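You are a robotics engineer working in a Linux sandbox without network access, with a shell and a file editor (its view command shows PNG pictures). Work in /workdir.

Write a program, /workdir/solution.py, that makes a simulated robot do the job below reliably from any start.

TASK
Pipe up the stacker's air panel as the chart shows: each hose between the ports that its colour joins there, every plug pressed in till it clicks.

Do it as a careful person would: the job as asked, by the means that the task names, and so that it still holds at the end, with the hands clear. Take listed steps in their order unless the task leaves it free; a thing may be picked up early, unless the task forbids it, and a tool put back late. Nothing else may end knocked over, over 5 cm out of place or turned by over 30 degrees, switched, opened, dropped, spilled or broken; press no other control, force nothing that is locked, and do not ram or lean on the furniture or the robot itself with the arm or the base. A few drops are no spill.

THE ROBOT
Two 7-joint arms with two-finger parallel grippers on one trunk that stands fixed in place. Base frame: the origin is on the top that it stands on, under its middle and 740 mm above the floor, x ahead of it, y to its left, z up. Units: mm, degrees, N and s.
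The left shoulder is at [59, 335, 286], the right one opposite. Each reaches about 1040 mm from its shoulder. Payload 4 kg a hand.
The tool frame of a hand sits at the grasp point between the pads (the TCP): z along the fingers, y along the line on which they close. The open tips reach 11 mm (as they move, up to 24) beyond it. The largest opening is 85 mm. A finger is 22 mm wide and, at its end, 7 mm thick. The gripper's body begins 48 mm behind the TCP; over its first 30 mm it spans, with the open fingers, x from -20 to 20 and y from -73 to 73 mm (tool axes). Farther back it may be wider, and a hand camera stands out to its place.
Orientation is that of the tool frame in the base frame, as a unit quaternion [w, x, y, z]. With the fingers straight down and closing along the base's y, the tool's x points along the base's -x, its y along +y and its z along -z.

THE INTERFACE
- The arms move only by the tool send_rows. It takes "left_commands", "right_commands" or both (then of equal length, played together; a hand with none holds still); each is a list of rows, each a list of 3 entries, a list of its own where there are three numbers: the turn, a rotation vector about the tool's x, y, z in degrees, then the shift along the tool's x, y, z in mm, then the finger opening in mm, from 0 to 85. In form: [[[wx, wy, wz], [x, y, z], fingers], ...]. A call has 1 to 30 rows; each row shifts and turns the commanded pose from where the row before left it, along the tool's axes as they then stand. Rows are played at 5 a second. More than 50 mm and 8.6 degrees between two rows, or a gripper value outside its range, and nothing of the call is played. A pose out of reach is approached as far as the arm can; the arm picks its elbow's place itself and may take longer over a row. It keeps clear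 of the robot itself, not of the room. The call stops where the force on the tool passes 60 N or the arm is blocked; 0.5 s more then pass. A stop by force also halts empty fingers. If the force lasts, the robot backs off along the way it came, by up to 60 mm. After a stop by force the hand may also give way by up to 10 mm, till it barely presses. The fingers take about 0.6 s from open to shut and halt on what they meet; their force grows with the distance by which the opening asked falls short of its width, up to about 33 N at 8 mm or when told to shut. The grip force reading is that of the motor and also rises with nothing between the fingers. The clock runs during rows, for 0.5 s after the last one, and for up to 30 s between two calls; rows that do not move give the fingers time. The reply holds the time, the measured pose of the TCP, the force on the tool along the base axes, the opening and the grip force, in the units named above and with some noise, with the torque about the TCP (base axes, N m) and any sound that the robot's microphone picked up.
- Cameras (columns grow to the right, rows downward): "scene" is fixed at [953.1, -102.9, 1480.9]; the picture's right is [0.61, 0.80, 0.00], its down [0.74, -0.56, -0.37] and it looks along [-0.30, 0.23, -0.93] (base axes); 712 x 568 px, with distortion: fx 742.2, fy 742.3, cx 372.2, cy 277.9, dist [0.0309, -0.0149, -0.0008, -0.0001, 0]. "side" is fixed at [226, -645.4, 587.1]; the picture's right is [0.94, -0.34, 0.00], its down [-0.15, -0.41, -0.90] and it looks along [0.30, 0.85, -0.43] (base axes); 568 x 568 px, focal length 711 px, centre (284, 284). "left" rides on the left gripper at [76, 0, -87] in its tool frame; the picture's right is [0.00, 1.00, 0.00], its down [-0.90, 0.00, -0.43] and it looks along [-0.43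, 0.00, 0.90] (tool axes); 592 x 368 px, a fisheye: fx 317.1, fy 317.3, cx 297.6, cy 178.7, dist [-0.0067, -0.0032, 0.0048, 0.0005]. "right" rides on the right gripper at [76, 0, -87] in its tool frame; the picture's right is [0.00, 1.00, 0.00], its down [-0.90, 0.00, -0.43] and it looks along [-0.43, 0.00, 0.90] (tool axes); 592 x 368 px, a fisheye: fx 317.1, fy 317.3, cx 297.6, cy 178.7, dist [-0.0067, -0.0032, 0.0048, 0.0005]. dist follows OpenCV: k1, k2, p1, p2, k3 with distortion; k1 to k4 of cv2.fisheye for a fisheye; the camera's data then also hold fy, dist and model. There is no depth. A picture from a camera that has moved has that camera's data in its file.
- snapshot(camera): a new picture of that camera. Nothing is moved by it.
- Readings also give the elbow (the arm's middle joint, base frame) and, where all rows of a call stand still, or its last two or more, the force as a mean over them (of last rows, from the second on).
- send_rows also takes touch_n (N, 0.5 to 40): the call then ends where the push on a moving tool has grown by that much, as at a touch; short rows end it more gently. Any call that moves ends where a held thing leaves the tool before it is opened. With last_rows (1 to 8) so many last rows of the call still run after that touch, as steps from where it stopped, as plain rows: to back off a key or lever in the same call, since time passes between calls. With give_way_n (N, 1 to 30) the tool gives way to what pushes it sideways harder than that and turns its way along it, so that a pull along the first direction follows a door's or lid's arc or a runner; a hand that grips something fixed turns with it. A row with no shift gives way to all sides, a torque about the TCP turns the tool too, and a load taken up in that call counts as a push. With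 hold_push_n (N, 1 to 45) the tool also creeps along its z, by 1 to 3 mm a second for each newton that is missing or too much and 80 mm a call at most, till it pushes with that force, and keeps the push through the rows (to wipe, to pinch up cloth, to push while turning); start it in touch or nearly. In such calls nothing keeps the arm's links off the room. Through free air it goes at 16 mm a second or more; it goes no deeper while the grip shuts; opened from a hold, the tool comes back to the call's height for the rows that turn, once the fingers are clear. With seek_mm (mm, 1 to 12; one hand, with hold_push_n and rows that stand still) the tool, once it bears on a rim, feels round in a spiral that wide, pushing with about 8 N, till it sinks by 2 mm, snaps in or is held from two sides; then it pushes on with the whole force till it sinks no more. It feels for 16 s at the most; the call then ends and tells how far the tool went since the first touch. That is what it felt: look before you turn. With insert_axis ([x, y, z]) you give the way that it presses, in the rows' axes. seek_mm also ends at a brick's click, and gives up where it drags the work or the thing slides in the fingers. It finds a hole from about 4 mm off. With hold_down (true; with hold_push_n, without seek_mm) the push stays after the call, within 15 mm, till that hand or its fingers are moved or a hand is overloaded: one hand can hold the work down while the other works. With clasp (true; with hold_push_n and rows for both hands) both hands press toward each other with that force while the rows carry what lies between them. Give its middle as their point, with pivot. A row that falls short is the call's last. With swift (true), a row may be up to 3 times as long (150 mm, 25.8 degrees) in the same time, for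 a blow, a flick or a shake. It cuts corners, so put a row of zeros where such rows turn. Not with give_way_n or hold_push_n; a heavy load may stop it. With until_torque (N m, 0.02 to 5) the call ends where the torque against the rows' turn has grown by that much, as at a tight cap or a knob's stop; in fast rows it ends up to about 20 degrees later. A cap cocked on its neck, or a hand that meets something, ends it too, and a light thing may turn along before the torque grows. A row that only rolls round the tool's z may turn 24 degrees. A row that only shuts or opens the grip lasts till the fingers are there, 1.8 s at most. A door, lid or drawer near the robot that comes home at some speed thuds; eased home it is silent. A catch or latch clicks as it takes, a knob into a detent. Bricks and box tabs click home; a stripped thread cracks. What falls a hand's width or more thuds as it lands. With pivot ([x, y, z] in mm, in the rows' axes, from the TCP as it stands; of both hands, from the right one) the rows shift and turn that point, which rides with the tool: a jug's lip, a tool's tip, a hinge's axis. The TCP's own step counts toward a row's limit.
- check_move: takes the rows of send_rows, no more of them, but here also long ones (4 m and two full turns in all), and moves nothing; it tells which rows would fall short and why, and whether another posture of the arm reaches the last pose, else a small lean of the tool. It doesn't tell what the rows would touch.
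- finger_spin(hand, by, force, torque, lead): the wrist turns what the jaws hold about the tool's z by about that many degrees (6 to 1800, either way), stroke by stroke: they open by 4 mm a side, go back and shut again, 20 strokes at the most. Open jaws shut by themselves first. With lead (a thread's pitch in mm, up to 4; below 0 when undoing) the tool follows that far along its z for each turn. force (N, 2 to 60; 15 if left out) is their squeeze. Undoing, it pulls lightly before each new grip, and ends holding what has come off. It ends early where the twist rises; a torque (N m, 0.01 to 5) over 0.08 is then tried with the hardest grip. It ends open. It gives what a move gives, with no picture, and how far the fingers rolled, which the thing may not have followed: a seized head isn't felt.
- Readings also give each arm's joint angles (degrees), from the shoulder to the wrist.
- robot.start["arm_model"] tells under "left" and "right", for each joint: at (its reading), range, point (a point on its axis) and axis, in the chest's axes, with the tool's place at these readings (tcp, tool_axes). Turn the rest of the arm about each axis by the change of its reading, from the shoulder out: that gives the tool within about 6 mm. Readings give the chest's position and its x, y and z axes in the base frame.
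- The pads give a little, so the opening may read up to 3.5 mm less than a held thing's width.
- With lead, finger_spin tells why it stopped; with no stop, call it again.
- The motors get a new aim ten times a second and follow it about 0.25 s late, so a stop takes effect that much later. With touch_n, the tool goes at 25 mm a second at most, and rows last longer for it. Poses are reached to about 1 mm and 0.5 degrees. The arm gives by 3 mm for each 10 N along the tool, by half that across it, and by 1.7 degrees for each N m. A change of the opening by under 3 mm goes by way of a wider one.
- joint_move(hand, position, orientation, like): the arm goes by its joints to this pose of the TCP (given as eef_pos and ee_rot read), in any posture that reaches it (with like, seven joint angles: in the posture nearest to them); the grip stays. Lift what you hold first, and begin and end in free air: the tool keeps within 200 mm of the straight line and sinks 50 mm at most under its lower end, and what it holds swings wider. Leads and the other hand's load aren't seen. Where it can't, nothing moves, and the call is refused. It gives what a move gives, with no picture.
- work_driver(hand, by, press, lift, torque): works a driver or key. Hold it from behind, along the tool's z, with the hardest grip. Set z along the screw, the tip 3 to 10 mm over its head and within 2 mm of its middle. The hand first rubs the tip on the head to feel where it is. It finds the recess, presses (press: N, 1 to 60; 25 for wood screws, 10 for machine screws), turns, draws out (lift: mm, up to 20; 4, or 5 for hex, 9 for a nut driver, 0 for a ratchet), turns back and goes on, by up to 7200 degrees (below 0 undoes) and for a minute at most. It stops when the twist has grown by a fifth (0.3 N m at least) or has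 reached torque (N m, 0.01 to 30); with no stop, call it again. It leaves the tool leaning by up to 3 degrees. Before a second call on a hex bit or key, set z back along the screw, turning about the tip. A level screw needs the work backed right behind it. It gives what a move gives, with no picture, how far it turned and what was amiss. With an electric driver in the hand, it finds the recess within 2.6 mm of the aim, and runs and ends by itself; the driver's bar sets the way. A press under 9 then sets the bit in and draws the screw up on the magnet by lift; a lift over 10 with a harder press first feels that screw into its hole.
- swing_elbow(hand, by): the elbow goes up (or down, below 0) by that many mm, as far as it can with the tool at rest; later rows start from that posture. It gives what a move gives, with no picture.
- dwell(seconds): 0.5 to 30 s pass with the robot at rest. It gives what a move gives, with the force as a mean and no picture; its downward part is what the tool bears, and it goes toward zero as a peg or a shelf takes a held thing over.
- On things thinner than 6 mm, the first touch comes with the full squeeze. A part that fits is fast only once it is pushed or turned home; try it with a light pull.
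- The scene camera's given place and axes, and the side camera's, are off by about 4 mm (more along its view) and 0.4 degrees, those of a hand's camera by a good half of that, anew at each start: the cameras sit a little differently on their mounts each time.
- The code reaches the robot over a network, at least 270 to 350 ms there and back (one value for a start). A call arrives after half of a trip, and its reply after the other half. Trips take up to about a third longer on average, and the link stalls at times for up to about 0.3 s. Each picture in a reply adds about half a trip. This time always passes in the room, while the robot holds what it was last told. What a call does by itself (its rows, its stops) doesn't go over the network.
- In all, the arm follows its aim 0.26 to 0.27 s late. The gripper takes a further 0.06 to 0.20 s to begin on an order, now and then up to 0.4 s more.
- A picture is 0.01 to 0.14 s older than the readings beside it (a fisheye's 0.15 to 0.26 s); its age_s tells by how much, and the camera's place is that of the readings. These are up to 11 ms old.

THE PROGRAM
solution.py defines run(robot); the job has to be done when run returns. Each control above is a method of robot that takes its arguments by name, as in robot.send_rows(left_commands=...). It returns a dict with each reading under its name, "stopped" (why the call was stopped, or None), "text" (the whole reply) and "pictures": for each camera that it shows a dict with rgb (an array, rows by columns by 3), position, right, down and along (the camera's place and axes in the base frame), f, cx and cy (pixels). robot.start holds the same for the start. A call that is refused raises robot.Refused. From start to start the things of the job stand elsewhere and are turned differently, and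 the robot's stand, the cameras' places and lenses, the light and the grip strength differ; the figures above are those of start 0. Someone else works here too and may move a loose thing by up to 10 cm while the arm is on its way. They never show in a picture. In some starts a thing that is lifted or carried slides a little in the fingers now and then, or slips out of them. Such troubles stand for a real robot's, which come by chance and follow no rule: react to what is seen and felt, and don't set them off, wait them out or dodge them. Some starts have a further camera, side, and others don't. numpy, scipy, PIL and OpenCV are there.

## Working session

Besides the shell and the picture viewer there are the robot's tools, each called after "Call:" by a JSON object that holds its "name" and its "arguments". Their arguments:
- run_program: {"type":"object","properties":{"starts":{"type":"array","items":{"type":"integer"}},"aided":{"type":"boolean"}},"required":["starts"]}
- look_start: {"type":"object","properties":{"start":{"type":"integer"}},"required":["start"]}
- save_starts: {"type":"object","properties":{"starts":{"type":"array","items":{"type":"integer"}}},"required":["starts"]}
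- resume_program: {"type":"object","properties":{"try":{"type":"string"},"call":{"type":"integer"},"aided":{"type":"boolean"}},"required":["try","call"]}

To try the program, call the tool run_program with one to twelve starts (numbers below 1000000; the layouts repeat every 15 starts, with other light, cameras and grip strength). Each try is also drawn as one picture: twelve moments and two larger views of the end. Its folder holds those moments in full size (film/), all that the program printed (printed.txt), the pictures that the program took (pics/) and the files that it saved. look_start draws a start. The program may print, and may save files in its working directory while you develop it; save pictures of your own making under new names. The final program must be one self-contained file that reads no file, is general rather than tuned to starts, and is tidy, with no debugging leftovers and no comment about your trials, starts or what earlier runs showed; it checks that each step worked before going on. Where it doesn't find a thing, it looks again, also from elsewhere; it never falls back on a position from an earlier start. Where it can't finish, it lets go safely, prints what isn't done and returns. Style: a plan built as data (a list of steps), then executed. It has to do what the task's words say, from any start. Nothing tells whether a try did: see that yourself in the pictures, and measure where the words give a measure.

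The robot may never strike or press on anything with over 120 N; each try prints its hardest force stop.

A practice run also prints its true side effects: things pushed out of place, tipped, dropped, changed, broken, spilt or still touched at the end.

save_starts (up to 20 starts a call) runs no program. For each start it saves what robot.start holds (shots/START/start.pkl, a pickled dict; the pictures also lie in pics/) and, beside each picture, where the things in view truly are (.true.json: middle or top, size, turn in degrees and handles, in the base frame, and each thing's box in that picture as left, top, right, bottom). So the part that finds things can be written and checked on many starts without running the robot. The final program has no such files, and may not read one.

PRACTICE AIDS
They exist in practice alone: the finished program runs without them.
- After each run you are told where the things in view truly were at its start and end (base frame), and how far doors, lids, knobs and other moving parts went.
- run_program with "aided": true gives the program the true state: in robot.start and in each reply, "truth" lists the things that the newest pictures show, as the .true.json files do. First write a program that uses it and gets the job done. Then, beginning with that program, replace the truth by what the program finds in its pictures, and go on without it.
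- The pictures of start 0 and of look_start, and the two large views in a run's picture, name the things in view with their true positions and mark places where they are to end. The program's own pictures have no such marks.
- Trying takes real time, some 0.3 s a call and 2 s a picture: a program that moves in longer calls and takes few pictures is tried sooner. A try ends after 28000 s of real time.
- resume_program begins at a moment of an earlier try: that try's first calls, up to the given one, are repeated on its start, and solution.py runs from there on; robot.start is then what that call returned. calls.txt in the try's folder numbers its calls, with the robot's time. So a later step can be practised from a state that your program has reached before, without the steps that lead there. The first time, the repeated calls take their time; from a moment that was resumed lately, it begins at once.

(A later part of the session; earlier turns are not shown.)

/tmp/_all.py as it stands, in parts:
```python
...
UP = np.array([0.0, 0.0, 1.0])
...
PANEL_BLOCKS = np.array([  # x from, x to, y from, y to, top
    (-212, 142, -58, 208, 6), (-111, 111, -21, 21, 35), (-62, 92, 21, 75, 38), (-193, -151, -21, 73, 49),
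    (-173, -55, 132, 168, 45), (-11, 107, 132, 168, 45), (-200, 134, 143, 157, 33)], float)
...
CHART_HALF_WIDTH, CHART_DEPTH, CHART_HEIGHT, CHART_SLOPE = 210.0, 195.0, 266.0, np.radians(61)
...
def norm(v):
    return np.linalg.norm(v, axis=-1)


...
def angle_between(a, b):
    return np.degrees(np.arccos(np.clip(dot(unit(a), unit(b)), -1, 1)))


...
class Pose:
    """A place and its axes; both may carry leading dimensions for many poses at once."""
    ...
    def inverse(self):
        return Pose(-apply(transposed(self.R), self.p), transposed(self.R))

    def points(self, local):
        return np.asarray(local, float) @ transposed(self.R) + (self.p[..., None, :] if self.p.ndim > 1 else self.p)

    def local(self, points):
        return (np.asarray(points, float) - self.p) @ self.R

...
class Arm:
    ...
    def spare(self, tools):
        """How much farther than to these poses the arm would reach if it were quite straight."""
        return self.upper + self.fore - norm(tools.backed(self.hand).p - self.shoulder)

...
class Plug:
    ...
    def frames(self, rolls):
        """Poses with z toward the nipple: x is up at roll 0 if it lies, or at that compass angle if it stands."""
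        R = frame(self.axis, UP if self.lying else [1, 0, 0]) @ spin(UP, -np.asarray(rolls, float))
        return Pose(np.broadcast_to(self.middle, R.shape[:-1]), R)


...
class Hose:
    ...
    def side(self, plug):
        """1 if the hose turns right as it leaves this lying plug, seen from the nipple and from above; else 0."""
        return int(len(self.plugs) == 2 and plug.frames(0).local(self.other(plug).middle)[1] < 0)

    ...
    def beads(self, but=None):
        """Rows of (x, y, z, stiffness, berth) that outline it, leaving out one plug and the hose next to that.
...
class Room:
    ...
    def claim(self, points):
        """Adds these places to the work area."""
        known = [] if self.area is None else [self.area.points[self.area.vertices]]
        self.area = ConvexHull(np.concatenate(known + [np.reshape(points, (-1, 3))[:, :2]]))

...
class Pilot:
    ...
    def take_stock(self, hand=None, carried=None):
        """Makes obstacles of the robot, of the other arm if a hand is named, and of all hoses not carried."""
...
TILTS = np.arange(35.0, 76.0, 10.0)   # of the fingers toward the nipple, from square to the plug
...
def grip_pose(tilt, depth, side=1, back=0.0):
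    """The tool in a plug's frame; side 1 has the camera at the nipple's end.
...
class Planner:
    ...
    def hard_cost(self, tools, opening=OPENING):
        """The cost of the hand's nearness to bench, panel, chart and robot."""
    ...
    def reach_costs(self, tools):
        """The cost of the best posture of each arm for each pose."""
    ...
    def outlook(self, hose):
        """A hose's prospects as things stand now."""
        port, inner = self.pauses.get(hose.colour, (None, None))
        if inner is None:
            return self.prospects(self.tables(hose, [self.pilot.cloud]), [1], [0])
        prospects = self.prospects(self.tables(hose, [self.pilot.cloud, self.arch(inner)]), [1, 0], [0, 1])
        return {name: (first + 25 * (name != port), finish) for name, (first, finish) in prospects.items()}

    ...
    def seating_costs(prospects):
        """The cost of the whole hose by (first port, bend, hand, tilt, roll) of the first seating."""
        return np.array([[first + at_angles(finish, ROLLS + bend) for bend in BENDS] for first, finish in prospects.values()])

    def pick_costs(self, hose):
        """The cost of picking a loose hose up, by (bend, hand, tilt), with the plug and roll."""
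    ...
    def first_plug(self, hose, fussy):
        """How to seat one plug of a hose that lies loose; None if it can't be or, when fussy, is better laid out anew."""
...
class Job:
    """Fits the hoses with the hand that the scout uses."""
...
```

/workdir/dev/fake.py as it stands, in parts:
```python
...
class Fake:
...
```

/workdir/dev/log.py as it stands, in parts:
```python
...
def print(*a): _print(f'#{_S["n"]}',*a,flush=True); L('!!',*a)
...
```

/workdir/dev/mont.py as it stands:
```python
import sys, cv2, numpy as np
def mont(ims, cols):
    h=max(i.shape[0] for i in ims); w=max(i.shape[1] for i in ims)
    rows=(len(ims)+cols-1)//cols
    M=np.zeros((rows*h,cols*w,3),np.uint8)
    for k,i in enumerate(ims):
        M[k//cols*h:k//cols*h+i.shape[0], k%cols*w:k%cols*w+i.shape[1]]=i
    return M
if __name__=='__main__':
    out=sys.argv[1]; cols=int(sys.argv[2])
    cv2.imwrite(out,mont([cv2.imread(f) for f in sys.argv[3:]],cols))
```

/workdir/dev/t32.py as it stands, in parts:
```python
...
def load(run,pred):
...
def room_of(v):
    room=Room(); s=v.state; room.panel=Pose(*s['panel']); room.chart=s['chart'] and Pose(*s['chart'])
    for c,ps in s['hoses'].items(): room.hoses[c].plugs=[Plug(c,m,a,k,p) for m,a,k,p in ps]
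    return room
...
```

View /workdir/dev/m1.png

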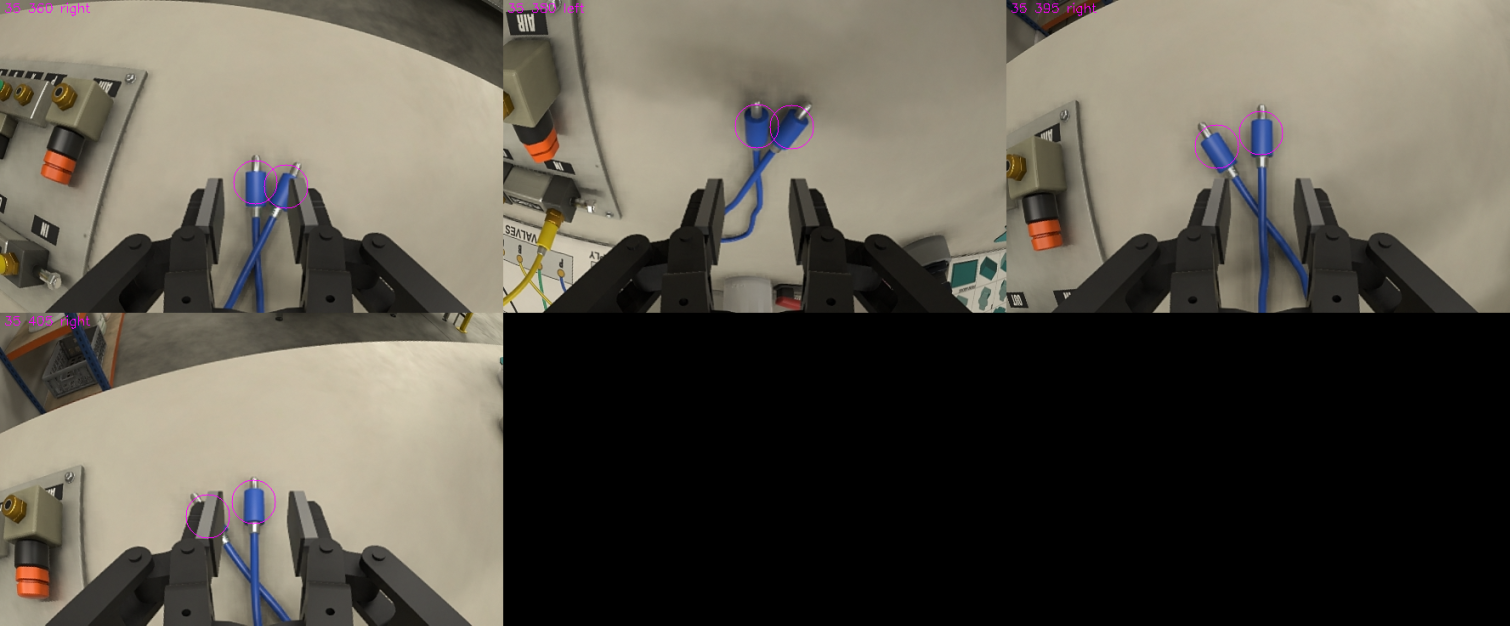

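```bash
cd /workdir/dev; cat lg.py; ls ../runs | tail -20; python3 lg.py 013_start35 356 412 | grep -v "look \|route" | cut -c1-210
```

```text
import sys,re
run=sys.argv[1]; a,b=int(sys.argv[2]),int(sys.argv[3]); n=0; full=len(sys.argv)>4
for l in open(f'/workdir/runs/{run}/log.txt'):
    m=re.match(r'\s+#(\d+)',l)
    if m: n=int(m.group(1))
    if a<=n<=b:
        l=re.sub(r' t=\d+ cpu \d+ real \d+| cpu \d+|\.0\b','',l.strip())
        l=re.sub(r'the force on the tool changed by as much.*','TOUCH',l); l=re.sub(r'it sank and bears.*','SANK',l)
        l=re.sub(r'stopped.*: |; the commanded pose.*| \(the readings.*','',l); l=re.sub(r'\(look<|<fit|<execute','',l); l=re.sub(r'\s+',' ',l).replace('[ ','[').replace(' ]',']')
        if not full:
            if l.startswith('route'): continue
            l=re.sub(r' q\[[^]]*\]','',l)
            if ' dq ' in l: l=re.sub(r' F\[[^]]*\]','',l)
        print(l[:230])
012_start20
012_start22
012_start23
012_start25
012_start26
012_start27
012_start28
012_start29
013_start30
013_start31
013_start32
013_start33
013_start34
013_start35
013_start36
013_start39
013_start40
013_start41
013_start42
013_start43
#356 l dq 0 p[410.9 50.8 78.7] w32.4
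refresh [400.2 100. 9.2] ax[84 -53 13] m0.67 v2 err[-0.5 1.2 -0.6] tilt 83/97
first_plug blue right cost 19.4 tilt 35 plug [-337.3 26.9 9.2] x-from 103 -> P from -165 bend -102 top 134
#358 l dq 2 p[482.7 405.4 399.7] w32.4
#359 r dq 2 p[375.6 115.3 94.7] w32.4
refresh [399.2 100.4 8.7] ax[84 -52 13] m0.75 v3 err[-1.6 1.6 -1.1] tilt 83/97 | [383.9 83.2 7.9] ax[53 -85 1] m0.47 v1f err[-2.3 2. -0.1] tilt 90/89
#361 r rows 7 touch=12 p[382.3 110.6 47.4] F[0.3 -0.3 -0.9] w23.3
#362 r rows 6 touch=10 p[385.1 111.4 40.2] F[-0.1 0.2 0.3] w23.3 TOUCH
miss [-0.7 2.7 14.9] 0.5deg
!! fit the blue hose: the fingers met something on their way to the blue plug
#363 r rows 1 p[384.6 110.8 40.7] F[-0.1 0.6 0.9] w31.9
#364 r rows 7 touch=7 p[398.9 102.2 108.7] F[-0.2 0. -0.2] w31.9
== fit blue 2
refresh [398. 99.9 8.3] ax[84 -54 1] m0.61 v1f err[-2.8 1.1 -1.7] tilt 89/97
#366 r dq 0 p[378.1 62.8 75.1] w31.9
#367 r dq 3 p[390.9 63.7 129.] w31.9
refresh [383.6 82.7 8.3] ax[51 -86 0] m0.63 v2f err[-1.6 2.4 0.3] tilt 90/89 | [399.1 102.1 8.3] ax[88 -48 1] m0.56 v1f err[-1.6 3.4 -1.7] tilt 89/97
first_plug blue right cost 17.9 tilt 45 plug [-361.2 26.4 8.3] x-from -105 -> AIR from -150 bend 102 top 133
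#369 r dq 0 p[367.4 110.4 93.7] w31.9
refresh [383.8 82.7 8.3] ax[50 -87 0] m0.81 v2f err[-1.5 2.4 0.3] tilt 90/89
#371 r rows 7 touch=12 p[373.2 99. 46.7] F[-0.6 -0.2 0.8] w23.2
miss [-0.2 -1.5 -0.3] 0.2deg
#372 r rows 6 touch=10 p[376.3 98.4 40.] F[0. -1.2 2.1] w23.2 TOUCH
miss [0.2 2.4 14.4] 0.4deg
!! fit the blue hose: the fingers met something on their way to the blue plug
#373 r rows 1 p[375.4 99.1 39.6] F[0.1 -0.4 2.1] w32.3
#374 r rows 7 touch=7 p[375.5 98.8 108.6] F[-0.2 0.7 -0.5] w32.3
== fit blue 2
refresh [384.4 83. 8.] ax[52 -85 0] m0.68 v1f err[-1.9 2.7 -0.] tilt 90/88
#376 r dq 1 p[391.5 94. 87.8] w32.3
refresh [398.7 101.3 9.7] ax[84 -52 15] m0.84 v2 err[-2.1 2.5 -0.1] tilt 81/97 | [384.2 83.7 8.1] ax[53 -85 -1] m0.72 v1f err[-2. 3.4 0.] tilt 90/88
first_plug blue right cost 23.8 tilt 55 plug [-360.1 26.7 8.1] x-from -103 -> P from 150 bend 102 top 133
staging blue left cost 10.2 tilt -30 plug [-337.4 28.9 9.7] x-from 103 grip [18.9 0. 0.2] -> [-337.4 71.3 8.] dir -120
#378 r dq 2 p[449.7 -511.8 400.5] w32.3
#379 l dq 0 p[417.6 88.8 93.4] w32.4
refresh [399.1 100.9 8.8] ax[84 -52 14] m0.91 v3 err[-1.6 2.2 -1.] tilt 82/97 | [385. 82.7 8.] ax[53 -85 -2] m0.88 v2f err[-1.2 2.4 -0.1] tilt 89/88
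#381 l rows 7 touch=12 p[404.5 99.2 47.5] F[0.4 -0.5 0.3] w23.8
miss [1. 1.2 -0.6] 0.3deg
#382 l rows 6 touch=10 p[400.3 101.1 34.1] F[0.5 1.7 3.2] w23.8 TOUCH
miss [3.2 -1.1 6.6] 0.7deg
!! fit the blue hose: the fingers met something on their way to the blue plug
#383 l rows 1 p[400.2 100.6 34.6] F[1.1 0.7 3.] w31.6
#384 l rows 7 touch=7 p[422.3 87.9 98.9] F[-0.9 0.7 -0.1] w31.6
== fit blue 2
refresh [381.9 79.7 8.] ax[50 -86 0] m0.82 v1f err[-0.3 0.4 -0.] tilt 90/90 | [400. 101.5 7.6] ax[85 -52 4] m0.79 v1f err[-1.7 1.7 -2.4] tilt 88/96
first_plug blue right cost 20.9 tilt 55 plug [-364.5 25.5 8.] x-from -105 -> AIR from -150 bend 102 top 133
staging blue left cost 9.3 tilt -30 plug [-364.5 25.5 8.] x-from -105 grip [18.9 0. 0.2] -> [-385.8 -38.2 8.] dir -135
#386 l dq 0 p[400.1 49. 87.5] w31.6
refresh [382.1 79.8 8.1] ax[51 -86 0] m1.00 v2f err[-0.1 0.5 0.1] tilt 90/90 | [401.7 100.7 9.3] ax[85 -52 11] m0.99 v2 err[-0. 0.9 -0.6] tilt 84/96
#388 l rows 7 touch=12 p[386.5 70.4 45.2] F[-0.5 0.7 0.7] w22.3
miss [-1.3 0.4 -0.7] 0.3deg
#389 l rows 6 touch=10 p[383.6 76.8 29.] F[-0.9 -2.7 5.2] w22.3
miss [1.4 -2.8 2.1] 0.5deg
!! fit the blue hose: the fingers met something on their way to the blue plug
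#390 l rows 1 p[383.7 76.8 29.3] F[0.1 -0.5 1.2] w32.6
#391 l rows 7 touch=7 p[401.2 49.5 88.1] F[-0.1 0.1 -0.6] w32.6
miss [0.2 3. -1.9] 0.1deg
== fit blue 2
refresh [382. 80.9 7.9] ax[48 -87 -1] m0.85 v1f err[-0.2 0.6 -0.1] tilt 90/90 | [403.4 108.7 7.4] ax[91 -40 4] m0.84 v1f err[-1.2 4.1 -2.5] tilt 88/97
first_plug blue right cost 19 tilt 35 plug [-363.6 26.3 7.9] x-from -106 -> AIR from -150 bend 102 top 133
#393 l dq 2 p[482. 405.3 400.1] w32.6
#394 r dq 2 p[356.5 127.6 83.9] w32.3
refresh [381.2 82. 7.5] ax[49 -87 -1] m1.02 v2f err[-1.1 1.7 -0.5] tilt 89/90 | [403.6 106.8 8.2] ax[88 -46 11] m0.98 v2 err[-1.1 2.1 -1.6] tilt 84/97
#396 r rows 6 touch=12 p[369.3 104. 45.2] F[-0.4 0.6 -0.2] w23.1
#397 r rows 6 touch=10 p[374.1 93.5 30.2] F[-2.7 -1.8 7.9] w23.1
miss [-0.6 -0.1 4.] 0.4deg
!! fit the blue hose: the fingers met something on their way to the blue plug
#398 r rows 1 p[374.3 93.3 30.3] F[0. -0. 0.4] w32.5
#399 r rows 7 touch=7 p[372.7 97.1 97.2] F[0.1 -0.4 0.3] w32.5
miss [1. 0.2 -3.] 0.6deg
== fit blue 2
refresh [382.9 83. 7.5] ax[48 -86 20] m0.79 v1 err[-1.4 2.7 -0.2] tilt 78/90
#401 r dq 0 p[418.5 117.9 79.7] w32.5
refresh [382.6 83.2 8.5] ax[49 -87 1] m1.00 v2f err[-1.7 2.9 0.5] tilt 89/90 | [404.4 110.6 7.7] ax[91 -41 2] m0.79 v1f err[-3.3 2.9 -2.3] tilt 89/97
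first_plug blue right cost 21.6 tilt 55 plug [-361.6 27.4 8.5] x-from 74 -> AIR from -150 bend 102 top 133
#403 r dq 0 p[348.9 -20.1 151.9] w32.5
#404 r dq 2 p[361.8 120.4 89.1] w32.5
refresh [382.7 83.1 8.5] ax[49 -87 1] m1.01 v3f err[-1.6 2.8 0.5] tilt 90/90
#406 r rows 7 touch=12 p[370.8 103.9 43.7] F[-0.2 -0.6 -0.1] w23.2
#407 r rows 6 touch=10 p[373.6 98. 25.4] F[0.6 0. 2.1] w23.2
miss [-1. 0.4 1.6] 0.3deg
#408 r rows 1 p[373.8 98.5 24.2] F[0.1 -0.3 0.3] w15.7
in-hand err (n,y,a) [-0.5 -0.1 3.2] tilt believed 90 true 90
#410 r rows 9 p[374.2 99.4 149.9] F[-0.4 -0.2 0.1] w15.7
#411 r dq 2 p[421.8 83. 215.2] w15.7
#412 r dq 1 p[532.6 183.9 392.2] w15.7
```

```bash
cd /workdir/dev; grep -h "^staging\|^first_plug\|^== fit\|^!!\|^order" ../runs/013_start30/log.txt | cut -c1-170 | head -40; echo; for s in 31 35 42; do grep -h "^staging\|^first_plug" ../runs/013_start$s/log.txt | cut -c1-150 | head -12; echo; done; cat t32.py
```

```text
order [('black', 1), ('red', 2), ('black', 2), ('yellow', 2), ('green', 2), ('blue', 2)] {'black': ('D', 'red')}
== fit black 1
first_plug None
staging black left cost 19.5 tilt -30 plug [245.  107.2   7.6] x-from 26 grip [18.9  0.   0.2] -> [203.  234.6   8. ] dir 90
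first_plug None
staging black left cost 17.2 tilt -15 plug [198.  232.3   8. ] x-from 134 grip [18.5  0.  -6.5] -> [198.  232.3   8. ] dir 60
first_plug None
staging black left cost 15.4 tilt -15 plug [173.7 197.2   8.2] x-from -35 grip [18.5  0.  -6.5] -> [195.  218.3   8. ] dir 75
first_plug None
!! fit the black hose: no black plug can be taken as it lies
== fit red 2
first_plug None
staging red left cost 11.5 tilt -30 plug [200.2 -53.5   7.8] x-from 6 grip [18.9  0.   0.2] -> [-181.8  -94.6    8. ] dir 180
first_plug red left cost 24.5 tilt 35 plug [-172.9  -84.6    8. ] x-from 152 -> DOWN from 60 bend -102.0 top 133
== fit black 2
first_plug None
staging black left cost 32.6 tilt -15 plug [188.6 212.1   7.9] x-from 133 grip [18.5  0.  -6.5] -> [209.9 233.2   8. ] dir 75
first_plug None
staging black left cost 36.3 tilt -15 plug [201.4 227.7   7.6] x-from 120 grip [18.5  0.  -6.5] -> [201.1 142.9   8. ] dir 60
!! fit the black hose: no free way for the left arm
== fit black 2
first_plug None
staging black left cost 36.7 tilt -15 plug [201.1 227.6   7.6] x-from 120 grip [18.5  0.  -6.5] -> [200.8 142.8   8. ] dir 60
first_plug black left cost 31.5 tilt 55 plug [202.9 143.2   8. ] x-from 62 -> UP from 150 bend -102.0 top 133
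!! fit the black hose: no loose black plug can be made out
== fit yellow 2
first_plug yellow left cost 7.6 tilt 55 plug [-265.   151.5    8.1] x-from 31 -> IN from -150 bend 102.0 top 133
== fit green 2
first_plug green left cost 36.2 tilt 55 plug [-319.1   88.4    8. ] x-from 19 -> A from -120 bend -102.0 top 133
== fit blue 2
first_plug blue left cost 7.6 tilt 55 plug [-308.   -83.5    8. ] x-from 172 -> AIR from -165 bend 102.0 top 133
== fit black 2
!! fit the black hose: no loose black plug can be made out
== fit black 2
!! fit the black hose: no loose black plug can be made out
!! Not done: fit the black hose

first_plug None
staging black left cost 18.5 tilt -15 plug [243.8 111.9   8.1] x-from -177 grip [18.5  0.  -6.5] -> [201.7 196.9   8. ] dir 75
first_plug None
staging black left cost 16.0 tilt 15 plug [244.  187.1   8.4] x-from 173 grip [18.5  0.  -4.5] -> [243.9 144.6   8. ] dir 30
first_plug black left cost 13.8 tilt 35 plug [193.1 198.    7.6] x-from 45 -> D from 135 bend -102.0 top 133
first_plug None
staging red left cost 21.0 tilt -45 plug [ 221.1 -115.6    7.7] x-from -13 grip [17.4  0.   6.8] -> [-266.7  -92.5    8. ] dir 180
first_plug red left cost 22.2 tilt 35 plug [-261.   -84.2    7.9] x-from 143 -> DOWN from -120 bend -102.0 top 133
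first_plug None
staging red left cost 39.5 tilt -15 plug [ 80.6 182.5  14.4] x-from 91 grip [ 20.    0.  -44.5] -> [-196.3  -92.2    8. ] dir 180
first_plug None
staging red left cost 16.7 tilt -45 plug [-176.1  -79.2    8.1] x-from -159 grip [17.4  0.   6.8] -> [-239.8 -100.2    8. ] dir 180

first_plug None
staging black left cost 17.4 tilt -15 plug [232.  105.4   8.3] x-from -179 grip [18.5  0.  -6.5] -> [232.4 232.7   8. ] dir 75
first_plug None
staging black left cost 10.9 tilt -15 plug [226.6 230.    7.9] x-from 129 grip [18.5  0.  -6.5] -> [184.3 272.6   8. ] dir 45
first_plug black left cost 10.2 tilt 45 plug [166.7 265.4   8.1] x-from -152 -> D from 120 bend -102.0 top 133
first_plug None
staging red left cost 35.8 tilt -30 plug [242.3  13.4   8.2] x-from 81 grip [ 20.4   0.  -37.8] -> [-32.7 247.7   8. ] dir 180
first_plug None
staging red left cost 19.2 tilt 15 plug [-22.9 222.7   8.1] x-from -161 grip [ 20.    0.  -42.5] -> [ 40.8 243.7   8. ] dir 180
first_plug red left cost 21.0 tilt 35 plug [ 44.7 234.3   8. ] x-from 11 -> DOWN from 120 bend 102.0 top 133
first_plug yellow right cost 9.9 tilt 55 plug [-271.9  145.4    8.1] x-from -4 -> IN from -150 bend 102.0 top 133
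first_plug green left cost 17.9 tilt 55 plug [-325.6   64.2    7.9] x-from 34 -> A from -120 bend -102.0 top 133

first_plug None
staging black left cost 17.6 tilt -30 plug [215.4 133.5   8.3] x-from -16 grip [18.9  0.   0.2] -> [-272.5  154.4    8. ] dir 15
first_plug black left cost 11.8 tilt 55 plug [-270.5  157.2    8.3] x-from 14 -> D from 120 bend -102.0 top 133
first_plug None
staging red left cost 37.2 tilt -60 plug [264.8 -47.9   8. ] x-from 13 grip [14.3  0.  12.9] -> [-223.  -111.8    8. ] dir -180
first_plug None
staging red left cost 19.6 tilt -15 plug [-153.   -72.6    8.2] x-from -24 grip [ 20.    0.  -44.5] -> [-174.2  -93.8    8. ] dir 0
first_plug red left cost 11.3 tilt 55 plug [-164.7 -124.4    7.9] x-from 9 -> DOWN from 120 bend 102.0 top 133
first_plug yellow right cost 10.3 tilt 55 plug [-275.9  223.6    7.9] x-from -166 -> IN from -150 bend 102.0 top 133
first_plug green left cost 15.1 tilt 55 plug [-269.4   71.9    7.8] x-from 13 -> A from -120 bend -102.0 top 133
first_plug blue left cost 9.1 tilt 55 plug [-289.4  -81.3    8.1] x-from -173 -> P from 150 bend 102.0 top 133

from lib import *
def load(run,pred):
    mounts={h:Mount([2.5]*3+[.3]*3) for h in HANDS}; mounts['scene']=Mount([6]*3+[.5]*3); out=[]
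    with open(f'/workdir/runs/{run}/log.pkl','rb') as f:
        while True:
            try: d=pickle.load(f)
            except EOFError: break
            if not pred(d) and d['n']>14: continue
            d['pic']['rgb']=cv2.imdecode(d['pic']['rgb'],-1)
            c=d['cam']; n=d['now']
            hand=(Pose(np.array(n[c+'_eef_pos']),q2R(n[c+'_ee_rot'])),n[c+'_grip_width']) if c in HANDS else ()
            v=View(d['pic'],mounts[c],*hand); v.raw=d['pic']['rgb']; v.n=d['n']; v.cam=c; v.who=d['who']; v.truth=d['truth']; v.now=n; v.state=d['state']; v.run=run
            mounts[c].learn(d['err'])
            if pred(d): out.append(v)
    return out
def room_of(v):
    room=Room(); s=v.state; room.panel=Pose(*s['panel']); room.chart=s['chart'] and Pose(*s['chart'])
    for c,ps in s['hoses'].items(): room.hoses[c].plugs=[Plug(c,m,a,k,p) for m,a,k,p in ps]
    return room
RUNS=[os.path.basename(r) for r in sorted(glob.glob('/workdir/runs/012_*'))]
if __name__=='__main__':
  ims=[]
  for run in RUNS:
    out=[]
    for v in load(run,lambda d:d['who'].startswith('look<hanging')):
        room=room_of(v); col=v.state['col']; held=(v.tool*Pose(*v.state['grip']).inverse()).p
        t=[t for t in v.truth if t['name']==col+' hose plug' and norm(t['centre']-held)>20]
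        def allowed(points):
            away = points - held
            return (norm(away[:, :2]) < 150) & (away[:, 2] < -70) & (away[:, 2] > -200)
        P=spot(v,col,room,allowed); p=P[0] if P else None
        if not t: out.append(f'{v.n} no truth'); continue
        rel=t[0]['centre']-held; px=v.project(np.array(t[0]['centre'],float))
        out.append(f"{v.n}:{col[:3]} r{norm(rel[:2]):.0f} z{rel[2]:.0f} "+(f"m{p.match:.1f} daz{wrap(bearing(p.middle-held)-bearing(rel)):.0f} e{norm(p.middle-t[0]['centre']):.0f}" if p else 'NONE'))
        if p is None or p.match<.4 or norm(p.middle-t[0]['centre'])>25:
            im=v.raw.copy(); cv2.circle(im,tuple(int(x) for x in px),22,(255,0,255),1); ims.append(cv2.putText(im,f"{run[-2:]} {v.n} {col}",(4,14),0,.5,(255,0,255),1))
    print(run[-2:],' | '.join(out))
  save('m1',cv2.resize(mont(ims[:16],4),None,fx=.8,fy=.8)); print(len(ims))
```

```bash
cd /workdir/dev; cat lib.py | head -40; cat fake.py | head -60; python3 lg.py 013_start30 14 75 | grep -n "staging\|first_plug\|refresh" | cut -c1-200
```

```text
import glob, pickle, json, time, sys, os
_src=''.join(open(f).read() for f in sorted(glob.glob('/workdir/dev/src/*.py')))
open('/tmp/_all.py','w').write(_src)
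exec(compile(_src,'/tmp/_all.py','exec'))
np.set_printoptions(precision=2, suppress=True, linewidth=170)
from mont import mont
def start(s): return pickle.load(open(f'/workdir/shots/{s}/start.pkl','rb'))
def truth(s,cam='scene'): return json.load(open(f'/workdir/shots/{s}/pics/000_{cam}.true.json'))['things']
def save(name,im): cv2.imwrite('/workdir/dev/'+name+'.png',np.clip(im,0,255).astype(np.uint8)[...,::-1])
def q2R(q): return Rotation.from_quat([q[1],q[2],q[3],q[0]]).as_matrix()
def readlog(run):
    out=[]
    with open(f'/workdir/runs/{run}/log.pkl','rb') as f:
        while True:
            try: d=pickle.load(f)
            except EOFError: break
            d['pic']['rgb']=cv2.imdecode(d['pic']['rgb'],-1); out.append(d)
    return out
def views(run,err=None):
    mounts={h:Mount([2.5]*3+[.3]*3) for h in HANDS}; mounts['scene']=Mount([6]*3+[.5]*3); mounts['side']=Mount([6]*3+[.5]*3)
    V=[]
    for d in readlog(run):
        c=d['cam']; n=d['now']
        hand=(Pose(np.array(n[c+'_eef_pos']),q2R(n[c+'_ee_rot'])),n[c+'_grip_width']) if c in HANDS else ()
        v=View(d['pic'],mounts[c],*hand); v.raw=d['pic']['rgb']; v.n=d['n']; v.cam=c; v.who=d['who']; v.truth=d['truth']; v.now=n
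        mounts[c].learn(d['err']); V.append(v)
    return V,mounts
# kinematic stand-in for the robot, to try the planning offline
from lib import *
class Fake:
    class Refused(Exception): pass
    def __init__(s,k):
        s.start=start(k); s.now=dict(s.start); s.t=0
        chest=Pose(np.array(s.start['chest position']),np.array(s.start['chest axes']).T)
        s.arms={h:Arm(s.start['arm_model'][h],chest) for h in HANDS}
    def _set(s,h,q):
        T=s.arms[h].chain(q)[2]; x,y,z,w=Rotation.from_matrix(T.R).as_quat()
        s.now={**s.now,h+'_joint angles':list(q),h+'_eef_pos':list(T.p),h+'_ee_rot':[w,x,y,z],'time':s.t,'stopped':None}; return s.now
    def joint_move(s,hand,position,orientation,like):
        s.t+=1.3+np.abs(np.array(like)-s.now[hand+'_joint angles']).max()/19; return s._set(hand,np.array(like))
    def send_rows(s,**k):
        h='left' if 'left_commands' in k else 'right'; q=np.array(s.now[h+'_joint angles']); T=s.arms[h].chain(q)[2]
        for w,d,g in k[h+'_commands']:
            T=T*Pose(np.array(d,float),turn(w)); q,ok=s.arms[h].follow(q,T); s.t+=.2
            if not ok or s.arms[h].margin(q)<0: print('      !! short',q)
        s.t+=.9; s.now={**s.now,h+'_grip_width':g if g>0 else 16}
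        return s._set(h,q)
    def snapshot(s,camera): return {'pictures':{camera:s.start['pictures'][camera]}}
12:refresh [761.9 585.6 7.9] ax[-35 -94 0] m0.81 v1f err[-0.7 -0.9 -0.1] tilt 90/90
15:refresh [764.3 586.6 7.3] ax[-34 -94 0] m1.19 v2f err[1.8 0.2 -0.7] tilt 90/90 | [719.4 602.7 7.6] ax[-33 -94 0] m1.00 v1f err[1.9 0.2 -0.4] tilt 90/90
16:first_plug None
17:staging black left cost 19.5 tilt -30 plug [245. 107.2 7.6] x-from 26 grip [18.9 0. 0.2] -> [203. 234.6 8.] dir 90
20:#20 look left refresh<g) true [([762, 585, 8], 161, 90), ([717, 601, 8], 161, 90)]
21:refresh [718.7 602.6 7.6] ax[-33 -94 1] m1.25 v2f err[1.2 0.2 -0.4] tilt 90/90 | [763.9 586.6 7.3] ax[-33 -94 0] m1.21 v3f err[1.4 0.2 -0.7] tilt 90/90
36:#30 look left refresh<g) true [([740, 478, 8], 168, 90), ([595, 658, 8], 89, 90)]
37:refresh [597.3 657.1 8.1] ax[-100 0 -2] m0.62 v1f err[0.8 -0.9 0.] tilt 89/90
40:refresh [597.5 657.5 8.] ax[-100 1 -1] m1.16 v2f err[1. -0.5 -0.] tilt 89/90
41:first_plug None
42:staging black left cost 17.2 tilt -15 plug [198. 232.3 8.] x-from 134 grip [18.5 0. -6.5] -> [198. 232.3 8.] dir 60
45:#35 look left refresh<g) true [([740, 478, 8], 168, 90), ([595, 658, 8], 89, 90)]
46:refresh [597.2 657.4 7.9] ax[-100 1 0] m1.12 v2f err[0.7 -0.6 -0.1] tilt 90/90
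57:#45 look left refresh<g) true [([740, 478, 8], 167, 90), ([602, 615, 8], 100, 90)]
58:refresh [605.1 615.1 8.3] ax[-99 -17 0] m0.76 v1f err[1.6 -0.1 0.3] tilt 90/90
61:refresh [605.3 615.5 8.2] ax[-98 -17 0] m1.03 v2f err[1.8 0.2 0.2] tilt 90/90
62:first_plug None
63:staging black left cost 15.4 tilt -15 plug [173.7 197.2 8.2] x-from -35 grip [18.5 0. -6.5] -> [195. 218.3 8.] dir 75
66:#50 look left refresh<g) true [([740, 478, 8], 167, 90), ([602, 615, 8], 100, 90)]
67:refresh [604.8 615.3 7.7] ax[-98 -18 1] m1.01 v2f err[1.3 0. -0.2] tilt 89/90
79:#60 look left refresh<g) true [([741, 477, 8], 165, 90), ([602, 637, 8], 87, 90)]
80:refresh [605.2 636.1 8.] ax[-100 4 -1] m0.61 v1f err[1.7 -0.8 0.] tilt 89/90
83:refresh [605.6 636.4 8.1] ax[-100 4 -1] m1.11 v2f err[2.1 -0.6 0.1] tilt 90/90
84:first_plug None
87:refresh
90:refresh [767.3 486.6 7.6] ax[-59 -80 1] m0.96 v1f err[2.4 0.4 -0.4] tilt 89/90 | [801.8 457.6 7.8] ax[-63 -78 0] m0.88 v1f err[2.9 0.5 -0.2] tilt 90/90
91:first_plug None
92:staging red left cost 11.5 tilt -30 plug [200.2 -53.5 7.8] x-from 6 grip [18.9 0. 0.2] -> [-181.8 -94.6 8.] dir 180
95:#67 look left refresh<g) true [([798, 456, 8], 141, 90), ([764, 485, 8], 144, 90)]
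96:refresh [767.1 486.6 7.4] ax[-59 -81 0] m1.15 v2f err[2.2 0.4 -0.6] tilt 90/90 | [801.7 457.7 7.6] ax[-63 -78 0] m1.09 v2f err[2.7 0.5 -0.4] tilt 90/90
```

```bash
cd /workdir/dev; cat > t60.py <<'E'
from t32 import *
from fake import Fake
def job_at(run,n):
    V=load(run,lambda d:d['n']==n); v=V[0]; s=int(run.split('start')[1])
    f=Fake(s%15); f.start={**f.start,**v.now}; f.now=f.start
    j=Job(f); r=room_of(v); j.room.panel,j.room.chart,j.room.hoses=r.panel,r.chart,r.hoses
    for c,p in dict(blue=['AIR','P'],green=['A','OUT'],yellow=['B','IN'],red=['C','DOWN'],black=['D','UP']).items(): j.room.hoses[c].ports=p
    room=j.room
    room.claim(room.panel.points([(x, y, 0) for x in PANEL_BLOCKS[0, :2] for y in PANEL_BLOCKS[0, 2:4]]))
    room.claim(room.chart.points([[-CHART_HALF_WIDTH, 0, 0], [CHART_HALF_WIDTH, 0, 0]]))
    for h in room.hoses.values():
        if len(h.plugs)==2: room.claim(h.beads()[:,:3])
    return j,v
if __name__=='__main__':
  for run,n in [('013_start30',35),('013_start30',50),('013_start30',67)]:
    j,v=job_at(run,n); P=j.planner; hose=j.room.hoses['black']; P.pauses={'black':('D','red')}
    print(n,[(p.middle,p.axis,round(p.match,2)) for p in hose.plugs])
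    j.pilot.take_stock(carried='black'); pr=P.outlook(hose); picks,ch=P.pick_costs(hose); se=P.seating_costs(pr)
    print(' picks',picks[:,0]); print(' seat',se.min((0,4))[:,0])
    for plug in hose.plugs:
        tools=plug.frames(0*TILTS)*grip_pose(TILTS,7.0)
        print('  hard',P.hard_cost(tools),'reach',P.reach_costs(tools)[0],'spare',j.rig.arms['left'].spare(tools),'side',hose.side(plug))
    o=P.first_plug(hose,False); print(' ->',o and o.cost)
E
export OMP_NUM_THREADS=1 OPENBLAS_NUM_THREADS=1; time python3 t60.py
```

```text
35 [(array([597.51, 657.46,   8.01]), array([-1.  ,  0.01, -0.01]), np.float64(1.16))]
 picks [[1000. 1000. 1000. 1000. 1000.]
 [1000. 1000. 1000. 1000. 1000.]]
 seat [[10.08  8.8   8.47 10.36 14.59]
 [16.2  15.14 14.8  16.7  20.93]]
  hard [   0.      0.      0.02    0.65 1028.57] reach [1015. 1015. 1015. 1015. 1015.] spare [ -60.48 -101.23 -137.58 -169.07 -195.34] side 0
 -> None
50 [(array([605.29, 615.49,   8.19]), array([-0.98, -0.17,  0.  ]), np.float64(1.03))]
 picks [[1000. 1000. 1000. 1000. 1000.]
 [1000. 1000. 1000. 1000. 1000.]]
 seat [[10.08  8.8   8.47 10.36 14.59]
 [16.2  15.14 14.8  16.7  20.93]]
  hard [   0.      0.      0.01    0.97 1030.82] reach [1015. 1015. 1015. 1015. 1015.] spare [ -64.56 -107.68 -145.72 -178.27 -205.01] side 0
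 -> None
67 [(array([605.61, 636.36,   8.06]), array([-1.  ,  0.04, -0.01]), np.float64(1.11))]
 picks [[1000. 1000. 1000. 1000. 1000.]
 [1000. 1000. 1000. 1000. 1000.]]
 seat [[ 9.54  7.59  7.26  9.15 13.38]
 [16.2  15.14 14.8  16.7  20.93]]
  hard [   0.      0.      0.02    0.66 1028.78] reach [1015. 1015. 1015. 1015. 1015.] spare [ -57.31  -98.06 -134.43 -165.92 -192.19] side 0
 -> None
real	0m14.726s
user	0m14.124s
sys	0m0.380s
```

```bash
cd /workdir/dev; python3 lg.py 013_start40 296 500 | grep -v "^#[0-9]* [lr] \|^miss" | sed 's/look left//; s/refresh<g)//' | cut -c1-175 | head -90
```

```text
#296  press_in<seat_first) true [([648, 338, 54], 5, 37), ([625, 286, 82], 11, 2)]
in-hand err (n,y,a) [-0. -0.2 1.7] tilt believed 0 true 2
seat tool z [627.1 271.4 76.9]
#303  press_in<seat_first) true [([646, 336, 53], 3, 42), ([626, 287, 59], 13, 2)]
refresh
#307  look_at<look_anew) true [([646, 336, 53], 3, 42), ([626, 287, 59], 13, 2)]
refresh [639.5 332.7 59.1] ax[69 6 -72] m0.56 v1 err[-5.5 -3.2 5.] tilt 44/42
#309  look_at<look_anew) true [([646, 336, 53], 3, 42), ([626, 287, 59], 13, 2)]
refresh [643.8 336.1 54.6] ax[69 1 -73] m0.69 v2 err[-1.2 0.1 0.5] tilt 43/42
#313  look_at<look_anew) true [([646, 336, 53], 3, 42), ([626, 287, 59], 13, 2)]
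refresh [643. 335.7 55.6] ax[68 2 -73] m0.67 v3 err[-2. -0.3 1.5] tilt 43/42
second_plug None
shifting green left cost 56.4 tilt 55 plug [2.8 21.4 55.6] x-from -158 grip [14.5 0. -54.6] -> [-96.5 51.7 31.] dir -152
#317   true [([646, 336, 53], 3, 42), ([626, 287, 59], 13, 2)]
refresh
!! fit the green hose: the green plug isn't where it was
== fit green 2
refresh
#320  look_at<look_anew) true [([646, 336, 53], 3, 42), ([626, 287, 59], 13, 2)]
refresh [641.3 334.8 57.4] ax[68 7 -73] m0.36 v1 err[-3.7 -1.1 3.3] tilt 43/42
#322  look_at<look_anew) true [([646, 336, 53], 3, 42), ([626, 287, 59], 13, 2)]
refresh [643. 336.1 54.9] ax[67 3 -74] m0.45 v2 err[-2. 0.1 0.7] tilt 42/42
#324  look_at<look_anew) true [([646, 336, 53], 3, 42), ([626, 287, 59], 13, 2)]
refresh
#330  look_at<look_anew) true [([646, 336, 53], 3, 42), ([626, 287, 59], 13, 2)]
refresh [639.8 339.8 60.4] ax[66 -6 -75] m0.50 v1 err[-5.2 3.7 6.3] tilt 42/42
#334  look_at<look_anew) true [([646, 336, 53], 3, 42), ([626, 287, 59], 13, 2)]
refresh [642.6 336.4 56.3] ax[68 -3 -73] m0.60 v2 err[-2.4 0.3 2.2] tilt 43/42
#337  look_at<look_anew) true [([646, 336, 53], 3, 42), ([626, 287, 59], 13, 2)]
refresh
#340  look_at<look_anew) true [([646, 336, 53], 3, 42), ([626, 287, 59], 13, 2)]
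refresh
#343  look_at<look_anew) true [([646, 336, 53], 3, 42), ([626, 287, 59], 13, 2)]
refresh
#345  look_at<look_anew) true [([646, 336, 53], 3, 42), ([626, 287, 59], 13, 2)]
refresh
#348  look_at<look_anew) true [([646, 336, 53], 3, 42), ([626, 287, 59], 13, 2)]
refresh [613.4 251.5 76.9] ax[1 36 -93] m0.50 v1 err[-12.6 -35. 16.5] tilt 21/2
#350  look_at<look_anew) true [([646, 336, 53], 3, 42), ([626, 287, 59], 13, 2)]
refresh
!! fit the green hose: no loose green plug can be made out
== fit blue 2
refresh
#352  look_at<look_anew) true [([543, 37, 8], 172, 90), ([495, 43, 8], 172, 90)]
refresh [541.6 34. 8.1] ax[14 99 2] m1.00 v1f err[-1.2 -1.5 0.2] tilt 89/90 | [494. 40.4 7.9] ax[14 99 -2] m0.80 v1f err[-0.8 -1.2 -0.2] tilt 89/90
first_plug blue right cost 53.5 tilt 55 plug [-282.5 -119.7 8.1] x-from -143 -> P from 165 bend 102 top 133
#357 look right  true [([543, 37, 8], 172, 90), ([495, 43, 8], 172, 90)]
refresh [542. 33.9 8.2] ax[14 99 2] m1.22 v2f err[-0.7 -1.6 0.2] tilt 89/90
#361 look right take<seat_first) true [([544, 37, 8], 171, 90), ([495, 43, 8], 172, 90)]
in-hand err (n,y,a) [-0.3 0.2 1.8] tilt believed 91 true 90
#366 look right hanging<g) true [([593, 255, 359], -71, 1), ([628, 180, 245], -68, 11)]
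in-hand err (n,y,a) [-0.6 0.1 0.6] tilt believed 0 true 1
#368 look right hanging<g) true [([593, 255, 359], -71, 1), ([628, 180, 245], -68, 11)]
in-hand err (n,y,a) [-0.6 0.1 0.6] tilt believed 0 true 1
hanging -67 true rel [35.4 -74.9 -116.4] az -65
turn True P from 170 bend 84 finish 1.7
#371 look right hanging<g) true [([593, 255, 359], -66, 1), ([628, 180, 245], -68, 11)]
in-hand err (n,y,a) [-0.5 0.1 1.2] tilt believed 0 true 1
#373 look right hanging<g) true [([593, 255, 359], -66, 1), ([628, 180, 245], -68, 11)]
in-hand err (n,y,a) [-0.5 0.1 1.2] tilt believed 0 true 1
hanging -66 true rel [35.2 -74.4 -116.8] az -65
turn True P from 175 bend 79 finish 1.7
#376 look right hanging<g) true [([593, 255, 359], -60, 1), ([628, 180, 245], -68, 11)]
in-hand err (n,y,a) [-0.2 -0.2 0.9] tilt believed 0 true 1
#378 look right hanging<g) true [([593, 255, 359], -60, 1), ([628, 180, 245], -68, 11)]
in-hand err (n,y,a) [-0.3 -0.3 0.9] tilt believed 0 true 1
hanging -66 true rel [35.4 -75.1 -116.9] az -65
turn True P from 180 bend 74 finish 1.7
#381 look right press_in<seat_first) true [([592, 256, 83], -55, 1), ([647, 194, 24], -53, 6)]
in-hand err (n,y,a) [-0.5 0.1 0.9] tilt believed 0 true 1
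seat tool z [581.2 243.4 76.9]
#389 look right press_in<seat_first) true [([594, 256, 59], -55, 3), ([644, 203, 24], -53, 4)]
refresh [644.2 201.5 25.] ax[-5 5 -100] m0.95 v1 err[0.1 -1.4 -0.5] tilt 4/4
#391 look right look_at<look_anew) true [([594, 256, 59], -55, 3), ([644, 203, 24], -53, 4)]
refresh [643.4 201.1 25.6] ax[-5 5 -100] m1.17 v2 err[-0.7 -1.8 0.1] tilt 4/4
second_plug blue left cost 10 tilt 65 plug [-92.2 -73.9 25.6] x-from -135 -> AIR from 165 bend 0 top 116
#395   true [([594, 256, 59], -55, 3), ([644, 203, 24], -53, 4)]
refresh [642.4 200.8 27.4] ax[-5 5 -100] m1.14 v2 err[-1.7 -2.1 1.9] tilt 4/4
#399  take<seat_second) true [([594, 256, 59], -55, 2), ([643, 208, 24], -53, 5)]
in-hand err (n,y,a) [-7. 0.3 2.2] tilt believed 4 true 5
#402  press_in<seat_second) true [([594, 256, 59], -55, 2), ([542, 202, 95], -113, 2)]
in-hand err (n,y,a) [-6.8 0. 2.2] tilt believed 0 true 2
seat tool z [527.1 192.9 93.3]
grip higher
!! fit the blue hose: the blue plug isn't in AIR
== fit blue 2
#415   true [([594, 256, 59], -56, 1), ([554, 214, 67], -61, 43)]
refresh [550.4 211.8 73.] ax[-11 26 -96] m0.88 v1 err[-3.8 -1.8 4.6] tilt 17/43
#417  look_at<look_anew) true [([594, 256, 59], -56, 1), ([554, 214, 67], -61, 43)]
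refresh [554.2 213.6 70.] ax[-67 7 -74] m0.97 v2 err[-0.8 -0.3 1.9] tilt 42/43
```

```bash
cd /workdir/dev; cat src/48_outline.py; cat > t61.py <<'E'
from t32 import *
rows=[]
for run in sorted(glob.glob('/workdir/runs/01[23]_*')):
    run=os.path.basename(run)
    for v in load(run,lambda d:d['who'].startswith('look<press_in') and d['state']['grip'] is not None):
        col=v.state['col']; f=v.tool*Pose(*v.state['grip']).inverse()
        tp=[t for t in v.truth if t['name']==col+' hose plug']
        if not tp: continue
        t=min(tp,key=lambda t:norm(t['centre']-f.p)); e=f.local(t['centre'])-[0,0,1.5]
        v.err=e; v.f=f; v.t=t; v.col=col; v.layers={}; rows.append(v)
pickle.dump(rows,open('/tmp/inhand.pkl','wb'))
E=np.array([v.err for v in rows]); print(len(E),E.mean(0),E.std(0))
for v in rows:
    if abs(v.err[0])>3 or abs(v.err[2]-1.3)>3.5 or v.t['tilt']>6: print(v.run,v.n,v.col,v.err,v.t['tilt'],'tilt',round(90-angle_between(v.state['grip'][1][:,2],UP)))
E
export OMP_NUM_THREADS=1 OPENBLAS_NUM_THREADS=1; time python3 t61.py
```

```text
# ---------------------------------------------------------------- measuring a plug by the outline of its sleeve

SIDE_POINTS = grid([-1.0, 1.0], np.linspace(-10.5, 10.5, 8))             # side, place along the sleeve
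END_POINTS = grid([-1.0, 1.0], np.radians([-60, -49, -38, 38, 49, 60]))  # end, angle round its rim
RIM_RADIUS, RIM_HALF = 7.85, 12.75                                       # a sleeve's size as its rounded edges show it
EDGE_NOISE, VIEW_SHIFT, VIEW_BLOOM = 0.3, 0.7, 0.2                       # pixels, mm, pixels


def outline(view, middles, axes, nudge=0.0):
    """The pixels of points on the outlines of sleeves; nudge slides the points along the outline."""
    middles, axes = middles[..., None, :], axes[..., None, :]
    eye = view.pose.p - middles
    height = dot(eye, axes)[..., None]
    near, share = unit(eye - height * axes), RIM_RADIUS / np.maximum(norm(eye - height * axes)[..., None], 9)
    across = np.cross(axes, near)
    side, along = (v[:, None] for v in SIDE_POINTS)
    sides = (along + nudge) * axes + RIM_RADIUS * (side * np.sqrt(1 - share ** 2) * across + share * near)
    end, angle = END_POINTS[0][:, None], END_POINTS[1][:, None] + nudge / RIM_RADIUS
    bulge = np.where(end * height > RIM_HALF, -1, 1)
    ends = end * RIM_HALF * axes + RIM_RADIUS * (np.sin(angle) * across + bulge * np.cos(angle) * near)
    return view.project(middles + np.concatenate([sides, ends], -2))


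def find_edges(view, colour, middle, axis, reach):
    """Seeks the sleeve's edge across its outline: the pixels, the normals, which are found and which are in sight."""
    pixels = outline(view, middle, axis)
    normals = unit(outline(view, middle, axis, 0.3) - pixels)[:, ::-1] * [1, -1]
    normals *= np.sign(dot(normals, pixels - view.project(middle)))[:, None]
    t = np.arange(-reach - 3, reach + 3.01, 0.25)
    lines = pixels[:, None] + t[:, None] * normals[:, None]
    rgb, like = values_at(view.rgb, lines, cv2.INTER_CUBIC), values_at(view.layer(colour), lines)
    slope = norm(np.roll(rgb, 2, 1) - np.roll(rgb, -2, 1))
    leaves = contrast(colour, np.roll(like, 7, 1), np.roll(like, -7, 1))
    best = (slope / (rgb.max(-1) + 0.3) * leaves.clip(0) * np.exp(-0.5 * (t / reach) ** 2) * (np.abs(t) <= reach)).argmax(1)
    rows = np.arange(len(best))
    weight = (slope - 0.5 * slope[rows, best, None]).clip(1e-9) * (np.abs(t - t[best, None]) < 1.6)
    offset = weight @ t / weight.sum(1)
    free = values_at(view.free, lines)
    in_sight = free[:, np.abs(t) <= 3].min(1) > 0.99
    return pixels + offset[:, None] * normals, normals, in_sight & (leaves[rows, best] > 0.25), in_sight


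def measure(views, plug, level=None):
    """Fits a plug to its edges in the pictures, as lying flat with its middle at a level if one is given.

    Each picture may be a little shifted and blurred on its own.
    """
    base = frame(plug.axis, UP if plug.lying else [1, 0, 0])
    x = np.zeros(5 + 3 * len(views))
    spread = np.array([30, 30, 30, 40, 40] + [VIEW_SHIFT, VIEW_SHIFT, VIEW_BLOOM] * len(views))
    steps = np.vstack([np.zeros(len(x)), 0.02 * np.eye(len(x))])

    def unpack(x):
        own = x[..., 5:].reshape(x.shape[:-1] + (-1, 3))
        middle = plug.middle + x[..., :3]
        axis = unit(np.insert(np.radians(x[..., 3:5]), 2, 1.0, -1) @ base.T)
        return middle, axis, [(middle + own[..., i, :2] @ view.pose.R[:, :2].T, own[..., i, 2:]) for i, view in enumerate(views)]

    for reach in (6.0, 4.0, 2.5, 2.0):
        _, axis, seen = unpack(x)
        edges = [find_edges(view, plug.colour, place, axis, reach) for view, (place, _) in zip(views, seen)]
        found = np.concatenate([edge[2] for edge in edges])
        for _ in range(4):
            middle, axis, seen = unpack(x + steps)
            misses = np.hstack([dot(outline(view, place, axis) - pixels, normals) + bloom
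                                for view, (place, bloom), (pixels, normals, _, _) in zip(views, seen, edges)]) / EDGE_NOISE
            beliefs = (x + steps) / spread
            if level is not None:
                beliefs = np.column_stack([beliefs, (middle[:, 2] - level) / 0.6, np.degrees(axis[:, 2]) / 1.0])
            trust = found / np.sqrt(1 + (misses[0] / reach) ** 2)
            terms = np.hstack([misses * trust, beliefs])
            J = (terms[1:] - terms[0]) / 0.02
            x = x - np.linalg.solve(J @ J.T + 0.02 * np.eye(len(x)), J @ terms[0])
    in_sight = np.array([edge[3] for edge in edges])
    errors = np.where(found, np.abs(misses[0]), 99).reshape(in_sight.shape)
    middle, axis, seen = unpack(x)
    fit = Plug(plug.colour, middle, axis, views=list(views), flat=level is not None)
    fit.misfit = (4 * np.log1p((np.minimum(errors, 5) / 2) ** 2) * in_sight).sum() + (beliefs[0] ** 2).sum()
    agreement = ((errors < 3) & in_sight).sum(1) / np.maximum(in_sight.sum(1), 14)
    matches = agreement * [plug_match(view, plug.colour, place[None], axis[None])[0] * (0.4 + 0.6 * trail(view, fit))
                           for view, (place, _) in zip(views, seen)]
    fit.match = matches.max() + 0.25 * np.sort([0, *matches])[-2]
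    fit.agreed = agreement.min() > 0.5 and matches.min() > 0.2
    return fit


252 [-0.06 -0.    0.9 ] [1.22 0.37 1.26]
012_start17 241 blue [ 3.51 -0.1   1.89] 3 tilt 45
012_start20 318 blue [ 2.41 -0.14  1.2 ] 7 tilt 45
012_start20 371 green [ 0.84 -0.64  3.72] 11 tilt 45
012_start20 381 green [ 0.49  0.3  -5.21] 4 tilt 45
012_start27 329 blue [ 0.69  0.09 -3.37] 2 tilt 45
012_start29 80 green [-6.99  0.1   0.04] 1 tilt 45
012_start29 204 blue [-1.19  0.13  0.7 ] 8 tilt 55
013_start31 109 red [ 0.59 -0.36  0.01] 7 tilt 35
013_start31 209 red [-3.28 -0.22  1.  ] 6 tilt 55
013_start33 362 red [-5.1  -0.45  1.57] 4 tilt 65
013_start34 136 red [ 0.99 -1.3  11.  ] 4 tilt 55
013_start35 342 green [-5.87 -0.73  0.72] 14 tilt 75
013_start40 402 blue [-6.75  0.04  2.23] 2 tilt 65
013_start41 302 green [ 1.42 -0.2   0.45] 7 tilt 35
real	0m17.849s
user	0m10.840s
sys	0m6.602s
```

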